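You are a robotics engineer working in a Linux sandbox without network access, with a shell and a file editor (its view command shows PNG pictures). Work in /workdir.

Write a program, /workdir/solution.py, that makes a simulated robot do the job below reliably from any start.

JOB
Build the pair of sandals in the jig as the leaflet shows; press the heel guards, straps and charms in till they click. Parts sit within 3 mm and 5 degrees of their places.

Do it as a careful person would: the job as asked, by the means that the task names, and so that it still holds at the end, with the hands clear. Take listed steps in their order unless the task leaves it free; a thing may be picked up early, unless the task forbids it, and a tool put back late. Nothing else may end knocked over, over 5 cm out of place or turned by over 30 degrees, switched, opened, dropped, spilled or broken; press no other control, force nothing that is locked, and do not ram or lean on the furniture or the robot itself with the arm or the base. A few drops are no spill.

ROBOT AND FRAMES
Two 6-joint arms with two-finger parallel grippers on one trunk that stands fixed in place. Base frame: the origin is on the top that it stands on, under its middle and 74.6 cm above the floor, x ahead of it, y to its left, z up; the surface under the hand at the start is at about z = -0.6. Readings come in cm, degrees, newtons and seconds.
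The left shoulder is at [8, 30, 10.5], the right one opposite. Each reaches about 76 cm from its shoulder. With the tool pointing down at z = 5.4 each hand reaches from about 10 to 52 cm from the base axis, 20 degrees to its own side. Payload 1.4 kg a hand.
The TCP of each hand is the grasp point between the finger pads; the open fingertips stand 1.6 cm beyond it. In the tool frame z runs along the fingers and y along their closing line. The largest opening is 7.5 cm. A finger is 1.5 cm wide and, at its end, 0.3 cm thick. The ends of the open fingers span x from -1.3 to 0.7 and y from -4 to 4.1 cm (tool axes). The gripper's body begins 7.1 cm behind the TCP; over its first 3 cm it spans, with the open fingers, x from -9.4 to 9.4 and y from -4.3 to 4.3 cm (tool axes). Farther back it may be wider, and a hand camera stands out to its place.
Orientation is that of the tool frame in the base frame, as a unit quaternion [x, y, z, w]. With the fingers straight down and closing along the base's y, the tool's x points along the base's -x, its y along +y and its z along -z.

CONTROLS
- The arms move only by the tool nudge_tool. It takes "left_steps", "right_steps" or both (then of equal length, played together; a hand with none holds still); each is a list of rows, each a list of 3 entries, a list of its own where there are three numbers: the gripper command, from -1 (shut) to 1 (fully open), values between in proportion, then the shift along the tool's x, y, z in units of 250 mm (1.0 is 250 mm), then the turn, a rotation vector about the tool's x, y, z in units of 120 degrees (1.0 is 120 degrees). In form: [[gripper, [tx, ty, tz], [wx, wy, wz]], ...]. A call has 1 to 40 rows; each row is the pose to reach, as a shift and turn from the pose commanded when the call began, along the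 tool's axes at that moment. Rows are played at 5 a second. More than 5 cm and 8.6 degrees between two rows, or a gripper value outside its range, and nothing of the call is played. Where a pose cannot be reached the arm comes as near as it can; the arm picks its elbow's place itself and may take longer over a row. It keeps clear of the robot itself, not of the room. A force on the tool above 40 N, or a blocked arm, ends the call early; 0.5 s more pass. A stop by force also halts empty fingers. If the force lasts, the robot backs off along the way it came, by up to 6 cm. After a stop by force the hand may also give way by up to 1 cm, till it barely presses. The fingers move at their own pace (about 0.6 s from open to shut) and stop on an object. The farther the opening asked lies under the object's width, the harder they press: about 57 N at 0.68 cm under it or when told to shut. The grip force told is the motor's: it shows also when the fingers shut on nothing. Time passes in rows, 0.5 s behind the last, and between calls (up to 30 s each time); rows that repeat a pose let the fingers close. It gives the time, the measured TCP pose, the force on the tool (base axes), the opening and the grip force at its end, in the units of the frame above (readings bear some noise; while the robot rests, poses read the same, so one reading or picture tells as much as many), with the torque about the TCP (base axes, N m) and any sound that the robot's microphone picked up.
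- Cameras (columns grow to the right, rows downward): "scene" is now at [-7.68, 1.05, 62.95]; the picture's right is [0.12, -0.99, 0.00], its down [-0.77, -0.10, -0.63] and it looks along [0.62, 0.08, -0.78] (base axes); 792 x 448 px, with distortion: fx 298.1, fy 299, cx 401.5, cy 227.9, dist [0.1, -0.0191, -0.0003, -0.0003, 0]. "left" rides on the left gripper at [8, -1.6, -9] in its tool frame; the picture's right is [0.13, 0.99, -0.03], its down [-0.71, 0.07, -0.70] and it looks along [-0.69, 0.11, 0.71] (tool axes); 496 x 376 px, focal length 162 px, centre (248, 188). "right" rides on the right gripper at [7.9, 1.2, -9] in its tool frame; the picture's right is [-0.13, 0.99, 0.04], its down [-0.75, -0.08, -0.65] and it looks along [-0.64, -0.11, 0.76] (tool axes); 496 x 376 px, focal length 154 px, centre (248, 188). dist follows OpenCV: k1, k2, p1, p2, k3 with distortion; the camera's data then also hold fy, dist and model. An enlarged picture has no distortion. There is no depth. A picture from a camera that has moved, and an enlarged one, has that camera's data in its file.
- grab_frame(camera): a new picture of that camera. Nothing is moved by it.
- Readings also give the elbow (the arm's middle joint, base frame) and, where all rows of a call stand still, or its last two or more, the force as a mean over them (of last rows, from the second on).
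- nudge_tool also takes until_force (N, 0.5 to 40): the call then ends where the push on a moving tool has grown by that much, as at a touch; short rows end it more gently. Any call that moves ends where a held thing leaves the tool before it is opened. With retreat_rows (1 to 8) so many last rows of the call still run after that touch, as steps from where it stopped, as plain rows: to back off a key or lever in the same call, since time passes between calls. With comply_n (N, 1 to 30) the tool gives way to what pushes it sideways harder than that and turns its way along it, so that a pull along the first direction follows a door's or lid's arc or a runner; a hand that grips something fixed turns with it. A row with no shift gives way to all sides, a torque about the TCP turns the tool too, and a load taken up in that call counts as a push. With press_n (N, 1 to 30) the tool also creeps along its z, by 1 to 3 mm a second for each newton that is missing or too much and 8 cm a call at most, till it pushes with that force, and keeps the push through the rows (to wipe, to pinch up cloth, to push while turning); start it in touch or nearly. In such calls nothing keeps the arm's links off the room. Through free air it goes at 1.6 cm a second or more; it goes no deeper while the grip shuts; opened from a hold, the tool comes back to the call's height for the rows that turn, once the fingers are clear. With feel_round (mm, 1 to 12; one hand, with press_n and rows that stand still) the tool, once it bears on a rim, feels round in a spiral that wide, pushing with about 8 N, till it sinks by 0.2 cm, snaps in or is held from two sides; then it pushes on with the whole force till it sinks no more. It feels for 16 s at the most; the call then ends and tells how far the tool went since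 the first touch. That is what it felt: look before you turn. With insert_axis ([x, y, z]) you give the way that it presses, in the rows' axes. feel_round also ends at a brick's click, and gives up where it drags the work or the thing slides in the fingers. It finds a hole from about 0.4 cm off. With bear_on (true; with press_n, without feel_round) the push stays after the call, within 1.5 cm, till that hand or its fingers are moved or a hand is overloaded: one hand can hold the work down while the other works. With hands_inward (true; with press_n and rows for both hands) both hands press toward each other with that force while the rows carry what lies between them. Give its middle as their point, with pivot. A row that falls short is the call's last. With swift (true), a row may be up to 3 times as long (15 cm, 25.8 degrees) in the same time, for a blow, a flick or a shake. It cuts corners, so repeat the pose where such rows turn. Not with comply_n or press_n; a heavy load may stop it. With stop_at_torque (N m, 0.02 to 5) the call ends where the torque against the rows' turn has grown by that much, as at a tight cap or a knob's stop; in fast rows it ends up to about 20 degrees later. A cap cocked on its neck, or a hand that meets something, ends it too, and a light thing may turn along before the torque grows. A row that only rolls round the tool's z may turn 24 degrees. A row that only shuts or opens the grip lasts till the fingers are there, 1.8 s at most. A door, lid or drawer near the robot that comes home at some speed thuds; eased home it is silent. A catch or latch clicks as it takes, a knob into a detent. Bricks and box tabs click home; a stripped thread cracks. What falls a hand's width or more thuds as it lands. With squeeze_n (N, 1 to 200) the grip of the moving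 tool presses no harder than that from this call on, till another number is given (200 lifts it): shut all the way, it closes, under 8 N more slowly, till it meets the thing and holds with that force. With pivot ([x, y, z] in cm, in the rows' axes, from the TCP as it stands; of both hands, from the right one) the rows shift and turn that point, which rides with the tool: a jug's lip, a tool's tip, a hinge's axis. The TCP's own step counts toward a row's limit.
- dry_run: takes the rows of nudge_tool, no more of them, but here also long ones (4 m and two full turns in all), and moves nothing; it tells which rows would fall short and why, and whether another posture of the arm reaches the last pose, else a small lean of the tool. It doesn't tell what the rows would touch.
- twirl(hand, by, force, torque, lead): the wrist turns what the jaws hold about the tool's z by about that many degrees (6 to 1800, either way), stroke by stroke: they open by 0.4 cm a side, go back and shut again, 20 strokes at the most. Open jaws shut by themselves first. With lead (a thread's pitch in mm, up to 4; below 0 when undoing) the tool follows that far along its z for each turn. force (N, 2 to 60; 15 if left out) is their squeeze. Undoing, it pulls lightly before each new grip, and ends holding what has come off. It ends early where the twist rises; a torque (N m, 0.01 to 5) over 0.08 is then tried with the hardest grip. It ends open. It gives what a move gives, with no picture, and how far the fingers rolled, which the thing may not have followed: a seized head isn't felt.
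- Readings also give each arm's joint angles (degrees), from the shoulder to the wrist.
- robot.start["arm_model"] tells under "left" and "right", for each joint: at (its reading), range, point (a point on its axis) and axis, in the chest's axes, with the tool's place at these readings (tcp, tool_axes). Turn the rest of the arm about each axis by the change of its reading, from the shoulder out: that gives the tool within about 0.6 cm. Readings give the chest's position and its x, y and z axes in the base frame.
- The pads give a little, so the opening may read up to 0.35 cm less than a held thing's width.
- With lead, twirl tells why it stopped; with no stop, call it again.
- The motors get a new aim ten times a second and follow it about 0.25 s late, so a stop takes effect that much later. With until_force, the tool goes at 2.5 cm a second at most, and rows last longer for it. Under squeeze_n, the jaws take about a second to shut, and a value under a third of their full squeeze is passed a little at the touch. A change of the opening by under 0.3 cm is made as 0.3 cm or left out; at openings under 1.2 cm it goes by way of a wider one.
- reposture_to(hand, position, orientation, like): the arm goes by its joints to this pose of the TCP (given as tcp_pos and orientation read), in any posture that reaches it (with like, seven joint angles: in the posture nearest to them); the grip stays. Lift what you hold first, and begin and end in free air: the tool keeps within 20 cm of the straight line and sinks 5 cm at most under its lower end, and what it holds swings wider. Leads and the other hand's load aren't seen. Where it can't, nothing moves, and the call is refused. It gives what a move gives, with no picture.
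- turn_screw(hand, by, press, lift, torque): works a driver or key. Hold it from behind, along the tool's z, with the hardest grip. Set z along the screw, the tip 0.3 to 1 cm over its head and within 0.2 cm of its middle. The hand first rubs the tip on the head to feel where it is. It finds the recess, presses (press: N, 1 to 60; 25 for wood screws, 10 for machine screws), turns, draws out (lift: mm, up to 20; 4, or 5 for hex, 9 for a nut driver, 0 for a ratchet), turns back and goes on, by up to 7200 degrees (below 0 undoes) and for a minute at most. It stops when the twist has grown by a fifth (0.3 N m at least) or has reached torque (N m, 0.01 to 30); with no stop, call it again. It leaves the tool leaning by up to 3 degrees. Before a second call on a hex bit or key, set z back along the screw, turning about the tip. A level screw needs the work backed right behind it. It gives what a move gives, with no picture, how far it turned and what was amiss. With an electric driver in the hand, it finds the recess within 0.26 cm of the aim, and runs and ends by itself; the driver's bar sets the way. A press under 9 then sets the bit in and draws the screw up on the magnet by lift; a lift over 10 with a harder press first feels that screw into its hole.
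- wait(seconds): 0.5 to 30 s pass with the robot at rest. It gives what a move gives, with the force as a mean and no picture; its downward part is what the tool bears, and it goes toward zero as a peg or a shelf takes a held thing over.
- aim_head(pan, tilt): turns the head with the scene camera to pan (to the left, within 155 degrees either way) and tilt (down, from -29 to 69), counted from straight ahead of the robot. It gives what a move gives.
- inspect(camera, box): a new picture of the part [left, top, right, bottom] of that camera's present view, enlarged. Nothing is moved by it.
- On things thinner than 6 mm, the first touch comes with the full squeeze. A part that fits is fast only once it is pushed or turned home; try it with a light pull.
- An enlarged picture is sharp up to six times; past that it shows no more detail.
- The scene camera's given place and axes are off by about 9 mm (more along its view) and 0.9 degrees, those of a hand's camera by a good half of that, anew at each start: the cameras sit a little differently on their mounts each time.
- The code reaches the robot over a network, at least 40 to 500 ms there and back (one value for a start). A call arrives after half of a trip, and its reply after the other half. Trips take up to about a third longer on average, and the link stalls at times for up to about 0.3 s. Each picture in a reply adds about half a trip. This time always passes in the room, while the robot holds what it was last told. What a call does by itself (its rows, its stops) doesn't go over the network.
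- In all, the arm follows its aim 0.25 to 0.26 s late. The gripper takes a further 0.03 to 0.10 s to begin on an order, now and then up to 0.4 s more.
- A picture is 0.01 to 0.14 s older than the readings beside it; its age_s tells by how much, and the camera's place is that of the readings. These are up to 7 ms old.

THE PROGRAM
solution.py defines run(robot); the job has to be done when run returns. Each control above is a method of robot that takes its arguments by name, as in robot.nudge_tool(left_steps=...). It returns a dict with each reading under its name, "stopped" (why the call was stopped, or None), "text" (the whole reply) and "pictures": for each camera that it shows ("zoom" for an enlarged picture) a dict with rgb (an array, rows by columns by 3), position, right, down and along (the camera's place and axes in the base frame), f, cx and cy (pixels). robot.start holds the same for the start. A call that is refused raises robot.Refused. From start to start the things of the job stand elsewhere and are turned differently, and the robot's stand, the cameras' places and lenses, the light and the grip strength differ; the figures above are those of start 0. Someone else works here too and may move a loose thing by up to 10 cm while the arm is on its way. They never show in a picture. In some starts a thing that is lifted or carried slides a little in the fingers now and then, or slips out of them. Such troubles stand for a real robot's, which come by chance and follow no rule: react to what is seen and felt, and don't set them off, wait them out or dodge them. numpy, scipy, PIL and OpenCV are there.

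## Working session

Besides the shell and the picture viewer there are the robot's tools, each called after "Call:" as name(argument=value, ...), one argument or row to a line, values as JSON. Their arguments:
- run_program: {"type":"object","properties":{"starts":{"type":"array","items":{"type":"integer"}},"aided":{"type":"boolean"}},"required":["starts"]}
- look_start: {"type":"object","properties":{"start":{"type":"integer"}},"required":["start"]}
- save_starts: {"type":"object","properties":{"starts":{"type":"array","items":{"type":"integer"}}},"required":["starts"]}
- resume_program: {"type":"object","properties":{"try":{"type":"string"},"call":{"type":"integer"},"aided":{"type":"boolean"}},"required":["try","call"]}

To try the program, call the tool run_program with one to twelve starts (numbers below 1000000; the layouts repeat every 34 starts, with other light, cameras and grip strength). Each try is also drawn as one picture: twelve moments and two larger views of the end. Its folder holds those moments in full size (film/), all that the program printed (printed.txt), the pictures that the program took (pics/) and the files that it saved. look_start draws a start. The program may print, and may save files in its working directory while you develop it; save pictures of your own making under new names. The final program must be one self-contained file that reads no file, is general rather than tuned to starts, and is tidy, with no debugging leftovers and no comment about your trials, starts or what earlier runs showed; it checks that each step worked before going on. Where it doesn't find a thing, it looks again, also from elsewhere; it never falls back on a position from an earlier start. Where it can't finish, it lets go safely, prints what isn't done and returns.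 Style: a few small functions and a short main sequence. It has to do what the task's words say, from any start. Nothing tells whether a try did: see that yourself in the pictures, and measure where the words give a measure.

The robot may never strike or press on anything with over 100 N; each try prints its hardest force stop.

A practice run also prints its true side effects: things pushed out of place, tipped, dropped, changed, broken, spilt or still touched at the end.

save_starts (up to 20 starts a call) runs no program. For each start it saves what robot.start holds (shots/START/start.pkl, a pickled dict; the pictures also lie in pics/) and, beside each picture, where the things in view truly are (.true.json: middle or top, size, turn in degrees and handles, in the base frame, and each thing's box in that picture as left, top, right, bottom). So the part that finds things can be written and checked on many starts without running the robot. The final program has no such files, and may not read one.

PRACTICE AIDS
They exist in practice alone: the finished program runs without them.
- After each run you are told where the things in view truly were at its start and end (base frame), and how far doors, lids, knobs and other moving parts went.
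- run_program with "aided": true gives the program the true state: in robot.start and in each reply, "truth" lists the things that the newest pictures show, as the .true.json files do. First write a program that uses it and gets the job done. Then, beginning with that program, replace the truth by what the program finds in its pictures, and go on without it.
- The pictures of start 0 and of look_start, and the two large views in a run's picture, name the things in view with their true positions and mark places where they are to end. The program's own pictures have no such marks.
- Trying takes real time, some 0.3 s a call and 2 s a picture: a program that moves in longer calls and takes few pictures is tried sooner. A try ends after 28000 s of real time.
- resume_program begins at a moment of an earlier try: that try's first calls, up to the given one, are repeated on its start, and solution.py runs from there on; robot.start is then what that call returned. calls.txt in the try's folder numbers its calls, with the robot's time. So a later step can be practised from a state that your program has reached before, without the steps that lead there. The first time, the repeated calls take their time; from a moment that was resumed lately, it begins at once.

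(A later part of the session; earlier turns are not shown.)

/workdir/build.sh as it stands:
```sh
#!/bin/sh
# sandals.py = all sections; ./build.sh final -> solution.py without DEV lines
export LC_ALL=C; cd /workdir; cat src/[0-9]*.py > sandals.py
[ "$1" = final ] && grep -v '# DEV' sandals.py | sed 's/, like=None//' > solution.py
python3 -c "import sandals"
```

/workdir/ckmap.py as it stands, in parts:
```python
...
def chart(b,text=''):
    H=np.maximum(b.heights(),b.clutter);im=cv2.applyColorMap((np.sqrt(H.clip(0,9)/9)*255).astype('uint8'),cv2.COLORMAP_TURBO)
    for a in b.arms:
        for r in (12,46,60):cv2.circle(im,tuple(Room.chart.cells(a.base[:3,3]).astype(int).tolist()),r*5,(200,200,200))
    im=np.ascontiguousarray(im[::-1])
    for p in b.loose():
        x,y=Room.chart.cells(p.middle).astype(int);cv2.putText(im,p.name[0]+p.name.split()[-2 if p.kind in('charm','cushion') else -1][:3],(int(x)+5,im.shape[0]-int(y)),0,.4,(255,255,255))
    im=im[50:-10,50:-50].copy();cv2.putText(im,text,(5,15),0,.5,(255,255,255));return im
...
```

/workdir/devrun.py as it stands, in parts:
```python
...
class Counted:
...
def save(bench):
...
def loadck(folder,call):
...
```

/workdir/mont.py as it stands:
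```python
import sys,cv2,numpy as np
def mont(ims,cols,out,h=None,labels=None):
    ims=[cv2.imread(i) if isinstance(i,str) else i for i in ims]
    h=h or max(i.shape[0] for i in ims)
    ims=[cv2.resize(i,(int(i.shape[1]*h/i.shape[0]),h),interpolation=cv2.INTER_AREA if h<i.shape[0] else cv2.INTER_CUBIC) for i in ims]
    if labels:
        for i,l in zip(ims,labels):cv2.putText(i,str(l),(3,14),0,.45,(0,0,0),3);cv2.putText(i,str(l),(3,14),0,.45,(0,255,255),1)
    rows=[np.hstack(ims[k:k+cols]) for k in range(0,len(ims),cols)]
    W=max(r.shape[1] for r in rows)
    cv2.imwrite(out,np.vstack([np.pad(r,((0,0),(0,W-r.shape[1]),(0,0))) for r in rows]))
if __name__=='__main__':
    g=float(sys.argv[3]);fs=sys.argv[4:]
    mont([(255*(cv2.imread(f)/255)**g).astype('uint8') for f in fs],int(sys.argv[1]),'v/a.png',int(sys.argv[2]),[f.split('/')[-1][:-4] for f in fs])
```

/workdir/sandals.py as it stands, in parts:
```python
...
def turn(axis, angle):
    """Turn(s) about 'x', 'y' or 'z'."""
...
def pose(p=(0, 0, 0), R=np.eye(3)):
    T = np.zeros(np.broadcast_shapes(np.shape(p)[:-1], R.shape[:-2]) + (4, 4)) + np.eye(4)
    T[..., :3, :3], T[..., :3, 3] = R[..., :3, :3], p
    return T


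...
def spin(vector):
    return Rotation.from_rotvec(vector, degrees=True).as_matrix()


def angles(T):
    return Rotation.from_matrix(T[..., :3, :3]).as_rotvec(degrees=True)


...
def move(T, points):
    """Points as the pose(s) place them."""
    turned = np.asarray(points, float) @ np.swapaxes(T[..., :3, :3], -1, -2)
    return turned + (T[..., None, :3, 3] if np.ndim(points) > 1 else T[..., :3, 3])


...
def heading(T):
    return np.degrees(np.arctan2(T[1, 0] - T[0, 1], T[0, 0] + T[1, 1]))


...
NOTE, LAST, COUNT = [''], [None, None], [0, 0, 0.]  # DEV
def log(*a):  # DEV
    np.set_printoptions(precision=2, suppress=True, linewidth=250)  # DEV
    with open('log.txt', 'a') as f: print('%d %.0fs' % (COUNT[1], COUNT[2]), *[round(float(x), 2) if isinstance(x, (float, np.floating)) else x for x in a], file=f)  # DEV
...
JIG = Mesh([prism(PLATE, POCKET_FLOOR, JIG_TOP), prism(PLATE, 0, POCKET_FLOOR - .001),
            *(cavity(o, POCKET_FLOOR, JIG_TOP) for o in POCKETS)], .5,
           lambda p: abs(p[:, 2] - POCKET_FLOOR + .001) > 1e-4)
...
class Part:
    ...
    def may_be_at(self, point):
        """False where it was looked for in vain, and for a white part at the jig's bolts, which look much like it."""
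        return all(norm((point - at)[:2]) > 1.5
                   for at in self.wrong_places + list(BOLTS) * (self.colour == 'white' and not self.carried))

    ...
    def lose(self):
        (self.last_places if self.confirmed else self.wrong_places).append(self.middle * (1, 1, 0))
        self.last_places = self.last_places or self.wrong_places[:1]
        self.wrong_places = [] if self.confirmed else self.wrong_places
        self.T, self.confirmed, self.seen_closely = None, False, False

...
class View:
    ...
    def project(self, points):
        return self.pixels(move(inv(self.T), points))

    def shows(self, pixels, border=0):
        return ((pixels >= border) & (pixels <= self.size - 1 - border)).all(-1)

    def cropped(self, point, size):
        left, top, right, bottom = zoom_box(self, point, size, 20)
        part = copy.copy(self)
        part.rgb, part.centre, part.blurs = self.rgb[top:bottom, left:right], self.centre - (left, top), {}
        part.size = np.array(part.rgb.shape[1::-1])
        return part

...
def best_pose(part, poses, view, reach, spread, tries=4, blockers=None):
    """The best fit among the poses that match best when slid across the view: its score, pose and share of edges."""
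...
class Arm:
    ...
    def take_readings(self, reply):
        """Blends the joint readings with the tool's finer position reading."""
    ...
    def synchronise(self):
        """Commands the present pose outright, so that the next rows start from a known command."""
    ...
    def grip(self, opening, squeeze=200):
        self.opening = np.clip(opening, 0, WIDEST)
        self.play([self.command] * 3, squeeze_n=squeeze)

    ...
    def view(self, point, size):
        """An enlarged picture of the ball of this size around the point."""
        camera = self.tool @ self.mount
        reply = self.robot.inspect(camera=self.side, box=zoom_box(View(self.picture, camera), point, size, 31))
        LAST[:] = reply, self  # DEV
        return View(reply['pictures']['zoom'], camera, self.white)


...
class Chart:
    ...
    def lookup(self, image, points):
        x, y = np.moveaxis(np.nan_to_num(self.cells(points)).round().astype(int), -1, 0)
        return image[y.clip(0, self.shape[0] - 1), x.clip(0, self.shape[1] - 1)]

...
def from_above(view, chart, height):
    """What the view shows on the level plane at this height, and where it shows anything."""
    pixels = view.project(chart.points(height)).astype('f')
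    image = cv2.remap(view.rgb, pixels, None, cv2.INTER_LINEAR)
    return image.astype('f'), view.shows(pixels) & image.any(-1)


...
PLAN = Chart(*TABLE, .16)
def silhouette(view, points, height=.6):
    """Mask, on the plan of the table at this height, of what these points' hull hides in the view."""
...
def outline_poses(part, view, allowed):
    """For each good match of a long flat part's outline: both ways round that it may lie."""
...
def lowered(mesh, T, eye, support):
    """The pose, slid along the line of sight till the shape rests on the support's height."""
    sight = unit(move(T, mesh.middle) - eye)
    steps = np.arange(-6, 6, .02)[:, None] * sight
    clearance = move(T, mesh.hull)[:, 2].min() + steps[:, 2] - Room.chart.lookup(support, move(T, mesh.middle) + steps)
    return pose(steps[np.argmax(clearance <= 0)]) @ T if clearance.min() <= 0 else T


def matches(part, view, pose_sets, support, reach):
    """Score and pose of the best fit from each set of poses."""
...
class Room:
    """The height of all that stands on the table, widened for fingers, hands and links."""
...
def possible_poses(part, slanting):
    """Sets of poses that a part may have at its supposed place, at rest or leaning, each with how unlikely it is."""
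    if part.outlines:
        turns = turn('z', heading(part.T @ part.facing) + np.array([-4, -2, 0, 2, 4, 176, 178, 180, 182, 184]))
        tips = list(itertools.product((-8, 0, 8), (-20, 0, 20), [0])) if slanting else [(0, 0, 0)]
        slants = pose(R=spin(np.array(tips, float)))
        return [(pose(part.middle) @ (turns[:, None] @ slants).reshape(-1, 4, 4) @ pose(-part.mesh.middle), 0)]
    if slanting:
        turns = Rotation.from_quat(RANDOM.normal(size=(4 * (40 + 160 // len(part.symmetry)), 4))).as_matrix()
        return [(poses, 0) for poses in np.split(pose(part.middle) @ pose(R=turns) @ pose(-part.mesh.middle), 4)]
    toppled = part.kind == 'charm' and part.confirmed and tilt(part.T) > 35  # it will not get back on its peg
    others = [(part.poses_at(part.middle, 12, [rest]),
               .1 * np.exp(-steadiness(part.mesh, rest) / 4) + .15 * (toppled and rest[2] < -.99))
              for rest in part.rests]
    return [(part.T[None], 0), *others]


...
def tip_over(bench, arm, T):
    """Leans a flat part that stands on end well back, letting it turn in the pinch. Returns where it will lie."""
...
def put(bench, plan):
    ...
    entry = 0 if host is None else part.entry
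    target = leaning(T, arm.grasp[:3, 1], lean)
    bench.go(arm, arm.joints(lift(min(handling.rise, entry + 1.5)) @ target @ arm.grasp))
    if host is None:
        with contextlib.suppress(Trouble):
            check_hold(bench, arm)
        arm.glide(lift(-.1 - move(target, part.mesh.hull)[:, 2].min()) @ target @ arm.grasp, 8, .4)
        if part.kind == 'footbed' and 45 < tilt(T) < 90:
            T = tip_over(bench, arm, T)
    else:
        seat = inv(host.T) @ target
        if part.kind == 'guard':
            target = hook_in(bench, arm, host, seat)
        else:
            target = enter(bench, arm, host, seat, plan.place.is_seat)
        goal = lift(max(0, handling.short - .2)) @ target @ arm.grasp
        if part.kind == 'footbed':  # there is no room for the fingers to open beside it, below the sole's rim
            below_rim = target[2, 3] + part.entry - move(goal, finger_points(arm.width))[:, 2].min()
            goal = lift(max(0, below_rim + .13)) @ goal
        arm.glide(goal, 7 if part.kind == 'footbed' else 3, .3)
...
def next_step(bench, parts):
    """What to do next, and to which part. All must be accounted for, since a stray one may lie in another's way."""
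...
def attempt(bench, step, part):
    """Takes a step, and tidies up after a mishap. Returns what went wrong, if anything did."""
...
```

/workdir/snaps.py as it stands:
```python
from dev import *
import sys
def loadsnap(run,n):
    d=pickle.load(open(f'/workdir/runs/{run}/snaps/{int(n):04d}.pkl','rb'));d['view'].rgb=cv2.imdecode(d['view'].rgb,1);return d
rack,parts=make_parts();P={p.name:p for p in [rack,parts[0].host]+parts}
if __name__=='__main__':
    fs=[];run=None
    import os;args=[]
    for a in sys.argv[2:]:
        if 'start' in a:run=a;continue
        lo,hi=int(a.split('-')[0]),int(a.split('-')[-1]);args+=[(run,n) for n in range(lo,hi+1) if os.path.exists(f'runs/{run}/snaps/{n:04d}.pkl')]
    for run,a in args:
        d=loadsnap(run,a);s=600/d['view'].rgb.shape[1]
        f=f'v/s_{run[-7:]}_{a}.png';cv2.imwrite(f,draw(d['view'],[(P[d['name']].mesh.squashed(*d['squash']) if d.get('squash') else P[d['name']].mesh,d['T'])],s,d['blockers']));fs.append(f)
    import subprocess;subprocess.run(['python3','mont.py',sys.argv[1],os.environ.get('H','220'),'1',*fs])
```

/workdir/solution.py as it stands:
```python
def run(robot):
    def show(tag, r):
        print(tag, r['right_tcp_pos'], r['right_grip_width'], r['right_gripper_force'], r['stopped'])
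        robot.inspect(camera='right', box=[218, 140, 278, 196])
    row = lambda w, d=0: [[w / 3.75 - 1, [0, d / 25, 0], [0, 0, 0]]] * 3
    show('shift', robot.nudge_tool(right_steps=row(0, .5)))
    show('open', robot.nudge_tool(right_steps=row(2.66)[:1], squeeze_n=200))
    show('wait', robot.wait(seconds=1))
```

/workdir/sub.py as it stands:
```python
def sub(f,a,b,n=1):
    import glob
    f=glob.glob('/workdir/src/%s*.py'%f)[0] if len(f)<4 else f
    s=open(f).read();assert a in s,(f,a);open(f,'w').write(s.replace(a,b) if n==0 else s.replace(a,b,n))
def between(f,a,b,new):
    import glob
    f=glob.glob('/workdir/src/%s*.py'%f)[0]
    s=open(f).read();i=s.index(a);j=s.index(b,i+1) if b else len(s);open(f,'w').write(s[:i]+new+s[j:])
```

```bash
cd /workdir && cat devrun.py | head -70
```

```text
"""dev wrapper: counts calls, pickles checkpoints; RESUME=(folder,call) continues from one"""
import re,pickle,sys,traceback,time
import sandals
from sandals import *
class Counted:
    def __init__(s,robot):s.r=robot;s.start=robot.start;s.Refused=robot.Refused
    def __getattr__(s,n):
        f=getattr(s.r,n)
        def g(**k):
            COUNT[1]+=1
            r=f(**k);COUNT[2]=r.get('time_s',COUNT[2])
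            if n in('nudge_tool','wait'):
                odd=[l for l in r['text'].split('\n') if not re.match(r'(left|right)(_tcp|_orien|_contact|_torque|_grip|_joint|_elbow|_mean| joints allow)|chest|head pan|time_s|stops so far|hardest press',l)]
                if odd:log('   TEXT',' | '.join(odd)[:200])
            return r
        return g
def save(bench):
    R=bench.robot;bench.robot=None;keepers=[(a.robot,a.reply) for a in bench.arms]
    for a in bench.arms:a.robot=None;a.reply={k:v for k,v in a.reply.items() if k!='pictures'}
    M=[(p,p.mesh) for p in [bench.rack]+bench.parts]
    for p,m in M:p.mesh=None
    import gzip
    with gzip.open('ck%04d.pkl'%COUNT[1],'wb',1) as f:pickle.dump(bench,f)
    for p,m in M:p.mesh=m
    bench.robot=R
    for a in bench.arms:a.robot=R
def loadck(folder,call):
    import gzip;f='/workdir/runs/%s/ck%04d.pkl'%(folder,call)
    try:bench=pickle.load(gzip.open(f))
    except gzip.BadGzipFile:bench=pickle.load(open(f,'rb'))
    rack,parts=make_parts()
    for p,n in zip([bench.rack]+bench.parts,[rack]+parts):
        p.mesh,p.seat,p.entry,p.rests=n.mesh,n.seat,n.entry,n.rests
        for k,v in n.__dict__.items():p.__dict__.setdefault(k,v)
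    return bench
def reach(b,p):
    examine(b,p)
    if any(len(ways_to_take(a,p,b.room(p)).pose) for a in b.arms):p.ok=True
    else:set_aside(b,p)
def go(robot,resume=None,last=18,then=None):
    robot=Counted(robot);t0=time.time()
    if resume:
        bench=loadck(*resume);bench.robot=robot;COUNT[1]=resume[1]
        for a in bench.arms:a.robot=robot;a.handled=None
    else:
        bench=Bench(robot);bench.prepare()
    todo=list(bench.parts[:last] if isinstance(last,int) else bench.parts if last=='reach' else [bench.parts[i] for i in last]);spent=Counter();skip=set();now=None;dumped=resume
    while 1:
        lost=[p for p in bench.parts if p not in skip and (p.T is None or p.kind=='charm' and not p.confirmed)]
        if not lost and not dumped:
            dumped=1;pickle.dump((bench.stand,{p.name:p.T for p in [bench.rack]+bench.parts},bench.clutter.astype('f2')),open('layout.pkl','wb'))
            if last=='reach':todo=[p for p in todo if p not in skip and not any(len(ways_to_take(a,p,bench.room(p)).pose) for a in bench.arms)]
        left=[p for p in todo if p not in skip and (not hasattr(p,'ok') if last=='reach' else not p.placed and p.host.placed and not any(o in skip and o.host is p.host and o.T is not None and bench.jig.distance_to([o.middle])<0 for o in bench.parts))]
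        if not left:break
        step,part=(examine,lost[0]) if lost else (reach if last=='reach' else advance,left[0])
        if part is not now and (not lost or part.T is None):now=part;log('==',part.name,'real %.0f cpu %.0f'%(time.time()-t0,time.process_time()))
        if spent[part]>(130 if last=='reach' else 600 if part is bench.parts[0] else 400):skip.add(part);log('GAVE UP');continue
        if step is not examine:save(bench)
        c=COUNT[1]
        try:attempt(bench,step,part)
        except Exception:log('CRASH',traceback.format_exc());spent[part]+=100
        spent[part]+=max(COUNT[1]-c,12)
    log('ALL DONE');save(bench)
    bench.raise_arms()
def whole(robot):
    """the real run(), with checkpoints"""
    t0=time.time();real=sandals.attempt;now=[None,None]
    def attempt(bench,step,part):
        now[1]=bench
        if part is not now[0] and (step is not examine or part.T is None):now[0]=part;log('==',part.name,'real %.0f cpu %.0f'%(time.time()-t0,time.process_time()))
```

```bash
cd /workdir && W=170 ./L 071_start604 "SLANT\|travelled\|refit\|options" | awk '$1>395&&$1<440' | head -30; H=200 python3 snaps.py 6 071_start604 405-440
```

```text
402 depth .36 .31 [-.03 .07 -.36 .29 -.07 .02]
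407 misfit right square .06 .0 .96 clicked False
407 == left footbed real 579 cpu 36
409 rec left footbed .67 [-.02 .05 -.02 .41 .97 .36] tilt 1.06 low -.11 
409 direct left footbed left 2.89 sole [-5. .] tilt .0 .0 tool 6.0 6.0 pad [.28 1.57] w 4.9 6.0
413 felt inf 
415 gripped left footbed width 4.4 of 4.9 force 6.6 [-.02 -. -.21 .02 .15 -.01]
417 put left footbed left sole .52 lean .0 grasp off [-.04 . .05 .59 . .14]
418 TEXT stopped in row 11 (left hand): the held thing left the tool; the commanded pose is now the measured one
418 STOP stopped in row 11 (left hand): the held thing left the tool; the commanded pose is now the measured one [-6.62 25.92 79.41 65.99 -1.09 1.5] [-14.58 23.23 91.27 5
420 TROUBLE left footbed stopped in row 11 (left hand): the held thing left the tool; the commanded pose is now the measured one
422 look_over [-10.08 2.24 .] ['left footbed']
424 look_over [. . .] ['left footbed']
426 look_over [-19.67 -26.68 .03] ['left footbed']
429 look_over [59.16 -13.04 -.11] ['left footbed']
```

View /workdir/v/a.png

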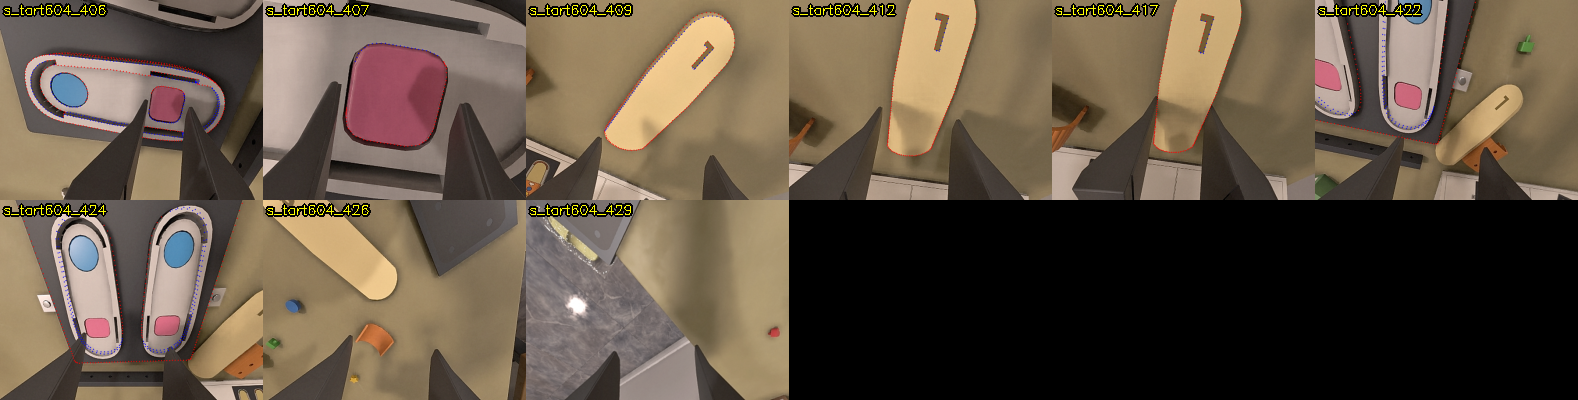

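```bash
cd /workdir && cat src/5_*.py
```

```text
# ------------------------------------------------------------------ maps of the table

TABLE = np.array([(-60, -43), (60, 37)])  # its corners; walls stand at its left and far edges


class Chart:
    """A regular grid over part of the table; rows run along y."""

    def __init__(self, low, high, step):
        self.low, self.step = np.asarray(low, float), step
        self.shape = tuple(np.round((np.asarray(high) - low) / step).astype(int)[::-1] + 1)

    def cells(self, points):
        return (np.asarray(points)[..., :2] - self.low) / self.step

    def points(self, height=0.):
        y, x = np.indices(self.shape, 'f')
        return np.dstack([x * self.step + self.low[0], y * self.step + self.low[1], np.full_like(x, height)])

    def lookup(self, image, points):
        x, y = np.moveaxis(np.nan_to_num(self.cells(points)).round().astype(int), -1, 0)
        return image[y.clip(0, self.shape[0] - 1), x.clip(0, self.shape[1] - 1)]

    def paint(self, image, outline, value):
        cv2.fillPoly(image, [np.round(self.cells(outline) * 16).astype('int32')], float(value), shift=4)


def stitch(tiles, focal=1200):
    """One large picture from enlarged ones that share their camera."""
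    corners = np.array([(np.array([(0, 0), t['rgb'].shape[1::-1]]) - (t['cx'], t['cy'])) * focal / t['f']
                        for t in tiles])
    low = corners.min((0, 1))
    size = (corners.max((0, 1)) - low).astype(int).tolist()
    rgb = np.zeros((*size[::-1], 3), 'uint8')
    for tile, (first, _) in zip(tiles, corners):
        zoom = focal / tile['f']
        cv2.warpAffine(tile['rgb'], np.c_[zoom * np.eye(2), first - low + (zoom - 1) / 2], size, rgb,
                       borderMode=cv2.BORDER_TRANSPARENT)
    return dict(tiles[0], rgb=rgb, f=focal, cx=-low[0], cy=-low[1])


def from_above(view, chart, height):
    """What the view shows on the level plane at this height, and where it shows anything."""
    pixels = view.project(chart.points(height)).astype('f')
    image = cv2.remap(view.rgb, pixels, None, cv2.INTER_LINEAR)
    return image.astype('f'), view.shows(pixels) & image.any(-1)


def match_outlines(view, chart, height, outlines, turns):
    """For each cell: how well level outlines at this height, centred there, lie on edges, and at which turn."""
    image, shown = from_above(view, chart, height)
    field = edge_field(cv2.GaussianBlur(image, (0, 0), .6)) * ndimage.binary_erosion(shown, iterations=3)
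    shape = [fft.next_fast_len(n + int(16 / chart.step)) for n in chart.shape]
    spectrum = fft.fft2(ndimage.gaussian_filter(field, .8).astype('F'), shape)
    corners = [o @ (1, 1j) for o in outlines]
    sides = [(a, b - a, int(abs(b - a) / chart.step * 2) + 1) for c in corners for a, b in zip(c, np.roll(c, -1))]
    samples = np.concatenate([a + span * (np.arange(n) + .5) / n for a, span, n in sides]) / chart.step
    normals = np.concatenate([np.full(n, -span ** 2 / abs(span) / n) for _, span, n in sides])
    best, best_turn = np.full(chart.shape, -1, 'f'), np.zeros(chart.shape, 'f')
    for angle in turns:
        way, template = np.exp(1j * np.radians(angle)), np.zeros(shape, 'F')
        at = samples * way
        np.add.at(template, (at.imag.round().astype(int), at.real.round().astype(int)),
                  normals * way ** 2 / abs(normals).sum())
        score = fft.ifft2(spectrum * fft.fft2(template).conj()).real[:chart.shape[0], :chart.shape[1]]
        best_turn[score > best] = angle
        best = np.maximum(best, score)
    return best, best_turn


def peaks(chart, height, score, turns, count, apart):
    """The best matches that lie this far apart, as (score, pose)."""
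    score, found = score.copy(), []
    for _ in range(count):
        y, x = np.unravel_index(score.argmax(), score.shape)
        found.append((score[y, x],
                      pose((*(chart.low + chart.step * np.array([x, y])), height)) @ turn('z', turns[y, x])))
        cv2.circle(score, (int(x), int(y)), int(apart / chart.step), -1, -1)
    return found


def find_jig(view):
    """The jig's pose in the frame that the view's camera is given in."""
    chart = Chart((10, -50), (66, 50), .35)
    fits = match_outlines(view, chart, .5, [PLATE, *POCKETS], np.arange(-150, -29, 3))
    score, T = peaks(chart, .5 - JIG_TOP, *fits, 1, 1)[0]
    return T, score


PLAN = Chart(*TABLE, .16)


def silhouette(view, points, height=.6):
    """Mask, on the plan of the table at this height, of what these points' hull hides in the view."""
    eye = view.T[:3, 3]
    flat = eye + (points - eye) * (eye[2] - height) / np.maximum(eye[2] - points[:, 2:], 1)
    mask = np.zeros(PLAN.shape, 'uint8')
    PLAN.paint(mask, cv2.convexHull(flat[:, :2].astype('f'))[:, 0], 1)
    return cv2.dilate(mask, np.ones((5, 5), 'uint8')) > 0


def not_table(balanced, shown):
    """Mask of the plan's cells that do not have the table's colour."""
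    soft = cv2.GaussianBlur(balanced, (0, 0), 1.2)
    colour, level = chroma(soft), soft.mean(-1)
    sample = shown & (abs(colour) > .07) & (level > .5)
    if not sample.any():
        return sample
    usual = np.median(colour.real[sample]) + 1j * np.median(colour.imag[sample])
    plain = (abs(colour - usual) < .05 + .2 * abs(usual)) & (level > .4 * np.median(level[sample]))
    return ndimage.binary_opening(shown & ~plain, iterations=2)


def thick_parts(mask, radius):
    """The portion of a mask on the plan that discs of this radius can cover."""
    core = ndimage.distance_transform_edt(mask) * PLAN.step > radius
    return ndimage.distance_transform_edt(~core) * PLAN.step < radius + .5 if core.any() else core


def likely_spots(part, balanced, allowed):
    """Points on the plan where a patch of the part's size and colour shows."""
    shade, sigma = tint(balanced, part.colour), part.mesh.size / 5 / PLAN.step
    if part.colour == 'white':
        field = edge_field(150 * cv2.GaussianBlur(balanced, (0, 0), .6)) * allowed
        busy = ndimage.gaussian_filter(abs(field), sigma) - abs(ndimage.gaussian_filter(field, sigma))
        likeness = 3 * busy * cv2.GaussianBlur(shade * allowed, (0, 0), sigma / 2)
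    else:
        surroundings = cv2.blur(shade, (int(7 * sigma),) * 2) * (part.kind != 'rack')
        likeness = cv2.GaussianBlur(shade * allowed, (0, 0), sigma) - .8 * surroundings
    spots = peaks(PLAN, .6, likeness, 0 * likeness, 8, part.mesh.size / 2)
    return [T[:3, 3] for score, T in spots if score > max(.05, .3 * spots[0][0])]


def outline_poses(part, view, allowed):
    """For each good match of a long flat part's outline: both ways round that it may lie."""
    top, bottom = part.mesh.hull[:, 2].max(), part.mesh.hull[:, 2].min()
    chart = Chart(*TABLE, .3)
    score, turns = match_outlines(view, chart, top - bottom, part.outlines, np.arange(0, 360, 5))
    spots = peaks(chart, -bottom, score * PLAN.lookup(allowed, chart.points()), turns, 6, 5)
    return [T @ turn('z', [-2, 0, 2, 178, 180, 182]) for _, T in spots]


def lowered(mesh, T, eye, support):
    """The pose, slid along the line of sight till the shape rests on the support's height."""
    sight = unit(move(T, mesh.middle) - eye)
    steps = np.arange(-6, 6, .02)[:, None] * sight
    clearance = move(T, mesh.hull)[:, 2].min() + steps[:, 2] - Room.chart.lookup(support, move(T, mesh.middle) + steps)
    return pose(steps[np.argmax(clearance <= 0)]) @ T if clearance.min() <= 0 else T


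def matches(part, view, pose_sets, support, reach):
    """Score and pose of the best fit from each set of poses."""
    def plausible(T):
        middle = move(T, part.mesh.middle)
        return view.shows(view.project(middle)) and part.may_be_at(middle)
    found = []
    for poses in pose_sets:
        if plausible(poses[0]):
            close = view.cropped(move(poses[0], part.mesh.middle), 1.7 * part.mesh.size + 1)
            poses = np.array([lowered(part.mesh, T, view.T[:3, 3], support) for T in poses])
            raised = move(poses[0], part.mesh.hull)[:, 2].min() > .5
            spread = (.5, .5, .5, 8, 8, 10) if raised and part.outlines else (.5, .5, .1, 2, 2, 10)
            found.append(best_pose(part, poses, close, reach, spread, 2))
    return [(score, T) for score, T, _ in found if score > .24 and plausible(T)]


def best_assignment(group, options, least):
    """One pose or None for each of these like parts, no two in the same place."""
    def worth(choice):
        places = [move(T, part.mesh.middle) for part, (_, T) in zip(group, choice) if T is not None]
        apart = all(norm(a - b) > 2.5 for a, b in itertools.combinations(places, 2))
        return sum(score for score, _ in choice) * apart
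    return [T for _, T in max(itertools.product(*(found + [(least, None)] for found in options)), key=worth)]


def find_parts(view, wanted, known, ground, covered, least=.4, region=True):
    """Looks for the wanted parts, the large ones first. Returns the mask of other things on the table."""
    image, shown = from_above(view, PLAN, .6)
    balanced, heights, known = image / view.white.astype('f'), ground.copy(), list(known)
    shapes = [silhouette(view, move(thing.T, thing.mesh.hull)) for thing in known]
    foreign = not_table(balanced, shown) & ~covered
    for thing in known:
        stamp(heights, thing.mesh, thing.T)

    def kin(part):
        return -round(part.mesh.size), part.kind, part.colour

    def clutter():
        return ndimage.binary_fill_holes(foreign & ~np.any(shapes, 0))
    for _, group in itertools.groupby(sorted(wanted, key=kin), kin):
        group = list(group)
        part = group[0]
        allowed = shown & region & ~thick_parts(clutter(), 2.4 if part.mesh.size < 5 else 6)
        allowed &= ~np.any([shape & (thing.colour == part.colour) for thing, shape in zip(known, shapes)], 0)
        options = [[] for _ in group]
        if part.outlines:
            sets, allowed = outline_poses(part, view, allowed & ~shapes[0]), allowed & shapes[0]
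            options = [matches(one, view, sets, 0 * heights, .5) for one in group]
        if not part.outlines or any(one.carried for one in group):
            spots = likely_spots(part, balanced, allowed & ~(covered & (part.colour in ('white', 'dark'))))
            sets, support = [part.poses_at(spot, 8 + 30 / part.mesh.size)
                             for spot in spots], heights * (part.kind != 'rack')
            options = [found + matches(one, view, sets, support, .3 * part.mesh.size)
                       for one, found in zip(group, options)]
        log('options', part.name, [[round(float(s), 2) for s, _ in o] for o in options])  # DEV
        for one, found, T in zip(group, options, best_assignment(group, options, least)):
            one.T, one.seen_closely = T, False
            one.hints += [(score, move(other, one.mesh.middle) * (1, 1, 0)) for score, other in found]
            if T is not None:
                known.append(one)
                shapes.append(silhouette(view, move(T, one.mesh.hull)))
                stamp(heights, one.mesh, T)
    fringe = ndimage.distance_transform_edt(~covered) * PLAN.step < 2.2
    return clutter() & ~fringe, fringe | ~shown


def clutter_heights(clutter, unseen):
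    """Guesses the height of unknown things from their breadth. Tall ones stand at the back, where the leaflet leans."""
    inner = np.pad(clutter[6:-6, 6:-6], 6)
    labels, count = ndimage.label(ndimage.binary_opening(inner, iterations=3))
    to_rim = ndimage.distance_transform_edt(labels)
    radii = PLAN.step * np.array([0, *ndimage.maximum(to_rim, labels, np.arange(count) + 1)])
    areas, y = (np.bincount(labels.ravel()) * PLAN.step ** 2 * (radii > 0))[labels], PLAN.points()[..., 1]
    leaflet, tall = (areas > 400) & (y > 10), (radii[labels] > 2.2) & (y > 10)
    # A box may have the table's colour
    partly_seen = ndimage.binary_dilation((areas > 5) & (y > 24) & ~tall, iterations=12)
    heights = np.where(tall | partly_seen, 10, np.minimum(1.5 * radii, 3.9)[labels])
    depth = PLAN.step * np.maximum.accumulate(leaflet).cumsum(0)
    if leaflet.any():  # its foot is straight, also where a part hides it
        usual = np.median(depth[:, depth[-1] > 0], axis=1, keepdims=True)
        depth = np.maximum(depth, usual * (depth[-1] > max(usual[-1, 0] - 8, 0)))
    hidden_back = np.interp(y, (17.7, 33), (9, 36), left=0) * unseen
    return PLAN.lookup(np.maximum(np.where(depth > 0, 1 + 1.95 * depth, heights), hidden_back).astype('f'),
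                       Room.chart.points())
```

```bash
cd /workdir && sed -n '/^class Part/,$p' src/2_*.py; sed -n '/^def fit(/,/^def [a-z_]*(/p' src/3_*.py; cat src/1z*.py | sed -n '/def snap(/,/def snap_plan/p'
```

```text
class Part:
    """A thing on the table. Its place is `seat` in the frame of its `host`, which it enters by `entry` cm."""

    def __init__(self, name, kind, mesh, colour, symmetry=folds(1), host=None, seat=None, entry=0., outlines=None):
        self.name, self.kind, self.mesh, self.colour, self.symmetry = name, kind, mesh, colour, symmetry
        self.host, self.seat, self.entry, self.outlines = host, seat, entry, outlines
        self.rests = stable_rests(mesh, symmetry) if kind in ('guard', 'strap', 'charm') else [np.array([0, 0, -1.])]
        self.rests += [np.array([0, -1., 0])] * (kind == 'rack')
        self.T, self.presses, self.misses = None, 0, 0
        self.last_places, self.wrong_places, self.hints, self.searches, self.sights = [], [], [], [], []
        self.failed_holds, self.made_way = [], []
        self.placed = self.clicked = self.confirmed = self.seen_closely = self.carried = self.turned_over = False

    @property
    def middle(self):
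        return move(self.T, self.mesh.middle)

    @property
    def facing(self):
        """The half turn by which a footbed has fallen on its face, if it has."""
        return FACE_DOWN if self.kind == 'footbed' and tilt(self.T) > 90 else np.eye(4)

    @property
    def seats(self):
        """Its place as it may be turned there, all looking alike."""
        return self.host.T @ self.seat @ self.symmetry

    @property
    def outline(self):
        """The ground that it covers."""
        return cv2.convexHull(move(self.T, self.mesh.hull)[:, :2].astype('f'))[:, 0]

    def distance_to(self, points):
        """From the ground that it covers to the nearest of the points; below 0 for one inside."""
        outline = self.outline
        return -max(cv2.pointPolygonTest(outline, (float(p[0]), float(p[1])), True) for p in points)

    def may_be_at(self, point):
        """False where it was looked for in vain, and for a white part at the jig's bolts, which look much like it."""
        return all(norm((point - at)[:2]) > 1.5
                   for at in self.wrong_places + list(BOLTS) * (self.colour == 'white' and not self.carried))

    def follow_hint(self, least):
        """Supposes that it lies where something looked most like it."""
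        score, spot = max((hint for hint in self.hints if self.may_be_at(hint[1])), key=lambda hint: hint[0],
                          default=(0, None))
        if score > least and self.mesh.size < 5:
            self.T = self.poses_at(spot + (0, 0, .6), 360)[0]

    def lose(self):
        (self.last_places if self.confirmed else self.wrong_places).append(self.middle * (1, 1, 0))
        self.last_places = self.last_places or self.wrong_places[:1]
        self.wrong_places = [] if self.confirmed else self.wrong_places
        self.T, self.confirmed, self.seen_closely = None, False, False

    def look_alike(self, T, like):
        """Of the poses that look the same as T, the one that is turned least from `like`."""
        return T @ self.symmetry[norm(angles(inv(like) @ T @ self.symmetry), axis=1).argmin()]

    def poses_at(self, point, step, rests=None):
        """All the ways it may lie with its middle at the point."""
        return pose(point) @ orientations(rests or self.rests, self.symmetry, step) @ pose(-self.mesh.middle)


def make_parts():
    """The rack, and the parts in the order of the leaflet."""
    jig = Part('jig', 'jig', JIG, 'dark')
    jig.T, jig.placed = np.eye(4), True
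    feet = [('left', mirror, -5, 'orange', [('cloud', 'white', 1), ('ball', 'blue', 24), ('star', 'yellow', 5)]),
            ('right', np.array, 5, 'teal', [('diamond', 'green', 4), ('heart', 'red', 1), ('flower', 'purple', 5)])]
    cushions = ('round', ROUND, 'blue', 24, ROUND_AT), ('square', SQUARE, 'pink', 2, SQUARE_AT)
    either_end = np.array([np.eye(4), lift(GUARD_HEIGHT) @ turn('y', 180)])
    either_face = np.array([np.eye(4), lift(CUSHION_HEIGHT) @ turn('y', 180)])
    parts = []
    for foot, flip, x, colour, charms in feet:
        sole = Part(foot + ' sole', 'sole', sole_mesh(flip), 'white', folds(1),
                    jig, pose((x, 0, POCKET_FLOOR + SOLE_HEIGHT)), .6, [flip(SOLE), flip(RECESS)])
        footbed = Part(foot + ' footbed', 'footbed', footbed_mesh(flip, LETTERS[foot]), 'cream', folds(1),
                       sole, lift(-RECESS_DEPTH), RECESS_DEPTH, [flip(BED)])
        guard = Part(colour + ' heel guard', 'guard', guard_mesh(), colour, either_end,
                     sole, pose((0, -5.63, -1.26)), 1.26)
        strap = Part(colour + ' strap', 'strap', strap_mesh(), colour, folds(1), sole, pose((0, 2.98, -1.24)), 1.24)
        parts += [sole, footbed, guard, strap]
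        for name, outline, shade, count, at in cushions:
            mesh, symmetry = Mesh([prism(outline, 0, CUSHION_HEIGHT)], .12), folds(count)[:, None] @ either_face
            parts.append(Part('%s %s cushion' % (foot, name), 'cushion', mesh, shade, symmetry.reshape(-1, 4, 4),
                              sole, pose((*at, .05 - WELL_DEPTH)), .75))
        for y, (name, shade, count) in zip((-1.9, 0, 1.9), charms):
            parts.append(Part('%s %s charm' % (shade, name), 'charm', charm_mesh(CHARMS[name]), shade, folds(count),
                              strap, pose((0, y, STRAP_HEIGHT)), PEG))
    parts.sort(key=lambda part: ('sole', 'cushion', 'footbed', 'guard', 'strap', 'charm').index(part.kind))
    return Part('rack', 'rack', rack_mesh(), 'dark', folds(2)), parts
def fit(mesh, guess, views, spread, blockers=None, scales=(4, 2, 1, 1), axes=np.eye(3), start=None):
    """The pose near the guess at which the shape's edges lie on those in the views, and the share that do."""
    T = guess if start is None else start
    prior = np.kron(np.eye(2), axes.T) / np.array(spread)[:, None]
    prior = prior.T @ prior
    for scale in scales:
        scans = [(view, edges(mesh, T, view, blockers)) for view in views]
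        scans = [(view, found, *scan(view, found, scale)) for view, found in scans if len(found.index) > 5]
        if not scans:
            return T, 0.
        for width in scale * np.array([3, 2.2, 1.6, 1.2, .9, .7]):
            rows = np.vstack([match_edges(mesh, T, *s, width) for s in scans])
            slopes, (miss, worth, weight) = rows[:, :6], rows[:, 6:].T
            trusted = slopes.T * weight * worth / (worth + .15) / (4 * width * width)
            T = nudged(T, np.linalg.solve(prior + trusted @ slopes, trusted @ miss - prior @ gap(guess, T)))
    return T, weight @ worth / weight.sum()


def support(mesh, T, view, blockers, scale):
def snap(view, thing, T, blockers=None, squash=None):  # DEV
    import pickle, os  # DEV
    os.makedirs('snaps', exist_ok=True); COUNT[0] += 1; v = copy.copy(view); v.blurs = {}; v.rgb = cv2.imencode('.png', view.rgb)[1]  # DEV
    pickle.dump(dict(view=v, name=thing.name, guess=thing.T, squash=squash, T=T, blockers=None if blockers is None else blockers.astype('f'), tool=LAST[1].tool, width=LAST[1].width, truth=LAST[0].get('truth')), open('snaps/%04d.pkl' % COUNT[1], 'wb'))  # DEV
def snap_plan(bench, view):  # DEV
```

```bash
cd /workdir && sed -n '/^def best_pose/,$p' src/3_*.py | head -60; sed -n '/^def coarse/,/^def best_pose/p' src/3_*.py | head -40; grep "options left footbed" runs/071_start604/log.txt | sed -n 2,45p | cut -c1-150 | grep -v "\[\[\]\]"; sed -n 1,25p t120.py
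```

```text
def best_pose(part, poses, view, reach, spread, tries=4, blockers=None):
    """The best fit among the poses that match best when slid across the view: its score, pose and share of edges."""
    scores, slid = search(part.mesh, poses, view, reach, part.colour, blockers)
    pixel = part.mesh.size * view.focal[0] / norm(slid[0, :3, 3] - view.T[:3, 3]) / 50
    scales = np.maximum(1, np.array([1.5, 1, .6, .3]) * pixel)
    fits = [fit(part.mesh, slid[i], [view], spread, blockers, scales) for i in np.argsort(-scores)[:tries]]
    fitted = np.array([T for T, _ in fits])
    scores = (search(part.mesh, fitted, view, 0, part.colour, blockers)[0] + [share for _, share in fits]) / 2
    scores *= [part.kind != 'charm' or shows_colour(part, T, view) for T in fitted]
    return scores.max(), *fits[scores.argmax()]
422 823s options left footbed [[0.36, 0.27]]
424 825s options left footbed [[0.29]]
449 840s options left footbed [[0.29, 0.27]]
471 854s options left footbed [[0.29, 0.24, 0.27]]
475 869s options left footbed [[0.25, 0.25]]
480 883s options left footbed [[0.31]]
507 933s options left footbed [[0.29, 0.26, 0.24]]
510 942s options left footbed [[0.38]]
512 944s options left footbed [[0.24]]
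518 959s options left footbed [[0.25]]
529 983s options left footbed [[0.29]]
549 1034s options left footbed [[0.27]]
553 1042s options left footbed [[0.37, 0.28]]
555 1044s options left footbed [[0.28]]
580 1060s options left footbed [[0.3, 0.27]]
602 1074s options left footbed [[0.28, 0.27]]
import glob,pickle,re,os
from sandals import *
np.set_printoptions(precision=2,suppress=True,linewidth=200)
P={p.name:p for p in make_parts()[1]}
def load(f):
    s=pickle.load(open(f,'rb'));v=s['view'];v.rgb=cv2.imdecode(v.rgb,1);return s,v
def contrast(T,view):
    px=view.project(move(T,Chart((-.7,-6.3),(.7,-4.1),.1).points(BED_HEIGHT))).astype('f')
    lev=cv2.remap(view.rgb,px,None,cv2.INTER_LINEAR).mean(-1)
    a,b=np.percentile(lev,(8,70))
    return a/(b+1e-3),view.shows(px).mean()
out=[]
for d in sorted(glob.glob('runs/06*_start*')+glob.glob('runs/05[6-9]_start*')):
    if not os.path.exists(d+'/log.txt'):continue
    seen={}
    for l in open(d+'/log.txt'):
        m=re.match(r'(\d+) \S+\s+recognise \w+ footbed -> (\w+ footbed) (\S+)',l)
        if m:seen[int(m[1])]=float(m[3])
    for c,sc in seen.items():
        f=d+'/snaps/%04d.pkl'%c
        if sc>.56 and os.path.exists(f):
            s,v=load(f);p=P[s['name']]
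            letter=(abs(p.mesh.points-(0,-5.2,BED_HEIGHT))<(.6,1.2,.1)).all(1)
            fg=move(s['tool'],finger_triangles(s['width']))
            out.append((d[5:],c,sc,detail_support(p.mesh,letter,s['T'],v,fg),*contrast(s['T'],v)))
```

```bash
cd /workdir && export OPENBLAS_NUM_THREADS=1 && cat > t126.py <<'E'
import pickle,sys,time,devrun
from sandals import *
np.set_printoptions(precision=2,suppress=True,linewidth=200)
def load(f):
    s=pickle.load(open(f,'rb'));v=s['view'];v.rgb=cv2.imdecode(v.rgb,1);return s,v
b=devrun.loadck('071_start604',407);p=b.parts[6];p.carried=True
print('truth',move(b.stand,(47.7,30.4,1.7)),heading(b.stand)-127)
for c in map(int,sys.argv[1:]):
    s,v=load('runs/071_start604/snaps/%04d.pkl'%c)
    image,shown=from_above(v,PLAN,.6)
    sets=outline_poses(p,v,shown&~silhouette(v,JIG.hull))
    for poses in sets[:6]:
        t=time.time()
        mid=move(poses[0],p.mesh.middle)
        if not v.shows(v.project(mid)):continue
        slants=pose(R=spin(np.array(list(itertools.product((-16,-8,0,8,16),(-30,-15,0,15,30),[0])),float)))
        P=(poses[[1,4],None]@pose(p.mesh.middle)@slants@pose(-p.mesh.middle)).reshape(-1,4,4)
        P=np.array([lowered(p.mesh,T,v.T[:3,3],0*b.ground) for T in P])
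        close=v.cropped(mid,1.7*p.mesh.size+1)
        sc,T,sh=best_pose(p,P,close,2,(1.5,1.5,1.5,10,15,10),5)
        print(c,mid,'%.2f %.2f'%(sc,sh),move(T,p.mesh.middle),'head %.0f'%heading(T),T[2,:3],'%.1fs'%(time.time()-t))
E
python3 t126.py 422 424 510 512 518
```

```text
truth [-15.61   6.17   2.09] -27.178092100867744
422 [-15.94   6.4    0.42] 0.49 0.73 [-15.25   5.93   1.69] head -28 [-0.37  0.04  0.93] 0.1s
422 [-23.01  14.83   0.42] 0.16 0.26 [-22.93  13.89   3.92] head -116 [-0.01 -0.52  0.85] 0.1s
422 [-11.45   3.4    0.42] 0.26 0.33 [-12.37   3.24   6.85] head 162 [0.7  0.32 0.64] 0.1s
422 [-17.95   1.8    0.42] 0.43 0.61 [-15.45   5.56   1.75] head -29 [-0.37  0.15  0.92] 0.1s
422 [ 3.49 15.2   0.42] 0.50 0.47 [ 3.63 13.61 -1.29] head 87 [-0.56 -0.02  0.83] 0.1s
422 [-6.01 21.09  0.42] 0.20 0.30 [-5.71 21.58 -1.12] head 169 [-0.3  -0.54  0.79] 0.1s
424 [ 1.39 15.5   0.42] 0.60 0.47 [ 1.74 11.96  0.86] head 87 [-0.57 -0.02  0.82] 0.1s
424 [ 6.19 15.2   0.42] 0.62 0.47 [ 2.2  12.85 -0.11] head 88 [-0.56 -0.02  0.83] 0.1s
424 [-11.44   2.5    0.42] 0.34 0.44 [-11.79   3.21   5.12] head -18 [-0.71 -0.17  0.68] 0.1s
424 [-4.31 15.5   0.42] 0.29 0.40 [-2.04 11.26  1.13] head -86 [ 0.42 -0.08  0.9 ] 0.1s
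424 [15.99 13.76  0.42] 0.17 0.41 [16.38 13.69  2.21] head -60 [-0.24  0.47  0.85] 0.1s
424 [-16.43  16.01   0.42] 0.25 0.33 [-16.27  14.69   3.19] head -138 [-0.29 -0.42  0.86] 0.1s
510 [ 3.19 15.2   0.42] 0.48 0.53 [ 3.76 12.11  0.07] head 93 [-0.42  0.07  0.9 ] 0.1s
510 [-11.45   2.8    0.42] 0.24 0.35 [-10.76   4.42   1.17] head 160 [-0.42  0.05  0.91] 0.1s
510 [-22.3   -1.86   0.42] 0.17 0.44 [-23.05  -1.16   2.68] head 66 [-0.18  0.56  0.81] 0.1s
510 [-14.77  16.79   0.42] 0.22 0.32 [-11.61  12.87   1.3 ] head 37 [-0.42 -0.3   0.86] 0.1s
510 [-15.25   6.     0.42] 0.64 0.83 [-14.71   5.96   2.18] head -24 [-0.72 -0.06  0.69] 0.1s
510 [-1.91 15.5   0.42] 0.45 0.40 [ 0.29 11.71  1.18] head 87 [-0.57 -0.02  0.82] 0.1s
512 [-15.55   6.3    0.42] 0.25 0.31 [-13.24   7.93   1.23] head -29 [0.61 0.15 0.78] 0.1s
512 [-11.45   3.7    0.42] 0.20 0.26 [-13.29   5.06   1.54] head 161 [ 0.43 -0.15  0.89] 0.1s
512 [-38.17   4.18   0.42] 0.16 0.36 [-39.19   5.39   1.69] head 40 [-0.18  0.44  0.88] 0.1s
512 [-13.51  -2.61   0.42] 0.21 0.35 [-14.1   -3.22   2.61] head 178 [-0.23 -0.03  0.97] 0.1s
512 [-14.66  15.9    0.42] 0.33 0.31 [-11.87  13.39  -1.95] head -29 [0.54 0.25 0.8 ] 0.1s
512 [-5.44 26.2   0.42] 0.33 0.53 [-6.61 19.5   4.35] head 154 [ 0.3  -0.44  0.85] 0.1s
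518 [58.01 29.    0.42] 0.21 0.45 [55.68 27.72  0.27] head -91 [0.68 0.08 0.73] 0.1s
518 [54.6  23.71  0.42] 0.27 0.43 [57.5  21.57  2.2 ] head 180 [ 0.07 -0.11  0.99] 0.1s
518 [49.31 35.    0.42] 0.36 0.64 [52.09 29.85  0.42] head -87 [-0.03  0.05  1.  ] 0.1s
518 [54.6  34.59  0.42] 0.16 0.30 [57.49 30.64  1.09] head 2 [ 0.09 -0.32  0.94] 0.1s
518 [59.7  33.69  0.42] 0.17 0.29 [57.47 32.8  -0.54] head 2 [ 0.06 -0.28  0.96] 0.1s
```

```bash
cd /workdir && export OPENBLAS_NUM_THREADS=1 && cat > ed1.py <<'E'
from sub import *
sub('5_','''def best_assignment(''','''def aslant(part, poses, lengthwise, sideways):
    """The poses of a long flat part, tipped about its middle by all pairs of these angles."""
    slants = pose(R=spin(np.array(list(itertools.product(lengthwise, sideways, [0.])))))
    return (poses[:, None] @ pose(part.mesh.middle) @ slants @ pose(-part.mesh.middle)).reshape(-1, 4, 4)


def leaning_matches(part, view, pose_sets, heights):
    """Score and pose of the good fits near these level poses, for a flat part that has fallen against something."""
    for poses in pose_sets:
        middle = move(poses[0], part.mesh.middle)
        if view.shows(view.project(middle)):
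            poses = np.array([lowered(part.mesh, T, view.T[:3, 3], 0 * heights)
                              for T in aslant(part, poses[1::3], range(-16, 17, 8), range(-45, 46, 15))])
            close = view.cropped(middle, 1.7 * part.mesh.size + 1)
            score, T, share = best_pose(part, poses, close, 2, (1.5, 1.5, 1.5, 10, 15, 10), 5)
            points = move(T, part.mesh.points)
            propped = Room.chart.lookup(heights, points).any() and -1 < points[:, 2].min() < 2.5
            if share > .68 and score > .42 and propped and part.may_be_at(move(T, part.mesh.middle)):
                yield .5, T


def best_assignment(''')
sub('5_','''            options = [matches(one, view, sets, 0 * heights, .5) for one in group]
''','''            options = [[*matches(one, view, sets, 0 * heights, .5),
                        *leaning_matches(one, view, sets if one.carried else [], heights)] for one in group]
''')
between('9_','''        turns = turn('z', heading(part.T @ part.facing)''','''    if slanting:
        turns = Rotation''','''        supposed = part.T @ part.facing
        turns = turn('z', heading(supposed) + np.array([-4, -2, 0, 2, 4, 176, 178, 180, 182, 184]))
        poses = np.array([*pose(part.middle) @ turns @ pose(-part.mesh.middle), supposed])
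        return [(aslant(part, poses, (-8, 0, 8), (-20, 0, 20)) if slanting else poses, 0)]
''')
sub('9_','''            T = tip_over(bench, arm, T)
''','''            T = tip_over(bench, arm, T)
        if part.kind == 'charm':  # let go at once from a hard pinch, it could spring away
            arm.grip(0, 4)
''')
E
python3 ed1.py && ./build.sh && sed -n '/^def possible_poses/,/^def half/p' sandals.py | head -12 && cat > e4.py <<'E'
import sys
sys.path.insert(0,'/workdir')
import devrun,traceback
from sandals import *
def run(robot):
    robot=devrun.Counted(robot);b=devrun.loadck('071_start604',407);b.robot=robot;COUNT[1]=420
    r=robot.wait(seconds=.5)
    for a in b.arms:
        a.robot=robot;a.handled=None;a.take_readings(r);a.synchronise()
    p=b.parts[6];p.carried=True;p.T=pose((-10,2,5));p.lose();b.active=b.arms[0]
    for _ in range(12):
        if p.placed or COUNT[1]>800:break
        devrun.save(b)
        attempt(b,*next_step(b,b.parts))
    log('END',p.placed)
E
cp e4.py solution.py
```

```text
def possible_poses(part, slanting):
    """Sets of poses that a part may have at its supposed place, at rest or leaning, each with how unlikely it is."""
    if part.outlines:
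        supposed = part.T @ part.facing
        turns = turn('z', heading(supposed) + np.array([-4, -2, 0, 2, 4, 176, 178, 180, 182, 184]))
        poses = np.array([*pose(part.middle) @ turns @ pose(-part.mesh.middle), supposed])
        return [(aslant(part, poses, (-8, 0, 8), (-20, 0, 20)) if slanting else poses, 0)]
    if slanting:
        turns = Rotation.from_quat(RANDOM.normal(size=(4 * (40 + 160 // len(part.symmetry)), 4))).as_matrix()
        return [(poses, 0) for poses in np.split(pose(part.middle) @ pose(R=turns) @ pose(-part.mesh.middle), 4)]
    toppled = part.kind == 'charm' and part.confirmed and tilt(part.T) > 35  # it will not get back on its peg
    others = [(part.poses_at(part.middle, 12, [rest]),
```

Call:
resume_program(
  try="071_start604",
  call=420,
)

```text
start 604: the program ran to its end; ended at 954 s after 65 calls; force stops 0; side effects: none; picture: runs/075_start604/film.png
truly, at the start (base frame, cm): left-foot sandal sole middle [28.8, 64.8, 0.6], turned 175.0 degrees; round heel cushion middle [41.3, 41.6, -0.1], turned 176.0 degrees; square toe cushion middle [51.4, 55.0, -0.1], turned -87.0 degrees; left-foot footbed middle [47.1, 47.0, 0.0], turned -95.0 degrees; right-foot sandal sole middle [34.1, -5.0, 0.6], turned 168.0 degrees; round heel cushion middle [18.7, -5.6, -0.1], turned -84.0 degrees; square toe cushion middle [14.7, 7.9, -0.1], turned -42.0 degrees; right-foot footbed middle [18.5, 31.4, 0.0], turned 17.0 degrees; orange sandal strap middle [51.1, 32.8, 1.8], turned 52.0 degrees; yellow star charm middle [62.4, 18.1, 0.2], turned 141.0 degrees; blue ball charm middle [28.4, 32.8, 0.2], turned 29.0 degrees; white cloud charm middle [28.2, -3.1, 0.1], turned 164.0 degrees; teal heel guard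 middle [45.7, -19.4, 0.6], turned 117.0 degrees; teal sandal strap middle [58.4, -8.8, 1.8], turned -120.0 degrees; purple flower charm middle [25.6, 18.3, 0.2], turned 136.0 degrees; red heart charm middle [36.2, 10.1, 0.6], turned 168.0 degrees
truly, at the end (base frame, cm): left-foot sandal sole middle [40.3, 21.5, 1.0], turned -99.0 degrees; round heel cushion middle [35.0, 22.3, 1.1], turned 176.0 degrees; square toe cushion middle [41.9, 11.2, 1.1], turned -100.0 degrees; left-foot footbed middle [40.5, 21.5, 2.0], turned -100.0 degrees; right-foot sandal sole middle [38.7, 11.6, 1.0], turned -99.0 degrees; round heel cushion middle [33.4, 12.5, 1.1], turned -78.0 degrees; right-foot footbed middle [18.5, 31.4, 0.0], turned 17.0 degrees; orange heel guard middle [22.2, 43.1, 0.6], turned 110.0 degrees; orange sandal strap middle [16.1, 3.4, 1.8], turned -99.0 degrees; blue ball charm middle [28.4, 32.8, 0.2], turned 29.0 degrees; white cloud charm middle [28.2, -3.1, 0.1], turned 164.0 degrees; teal heel guard middle [45.7, -19.4, 0.6], turned 117.0 degrees; teal sandal strap middle [33.8, -21.7, 1.8], turned -99.0 degrees; purple flower charm middle [25.6, 18.3, 0.2], turned 136.0 degrees; red heart charm middle [35.3, -31.4, 0.1], turned -10.0 degrees; green diamond charm middle [37.0, 34.5, 0.2], turned 91.0 degrees
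```

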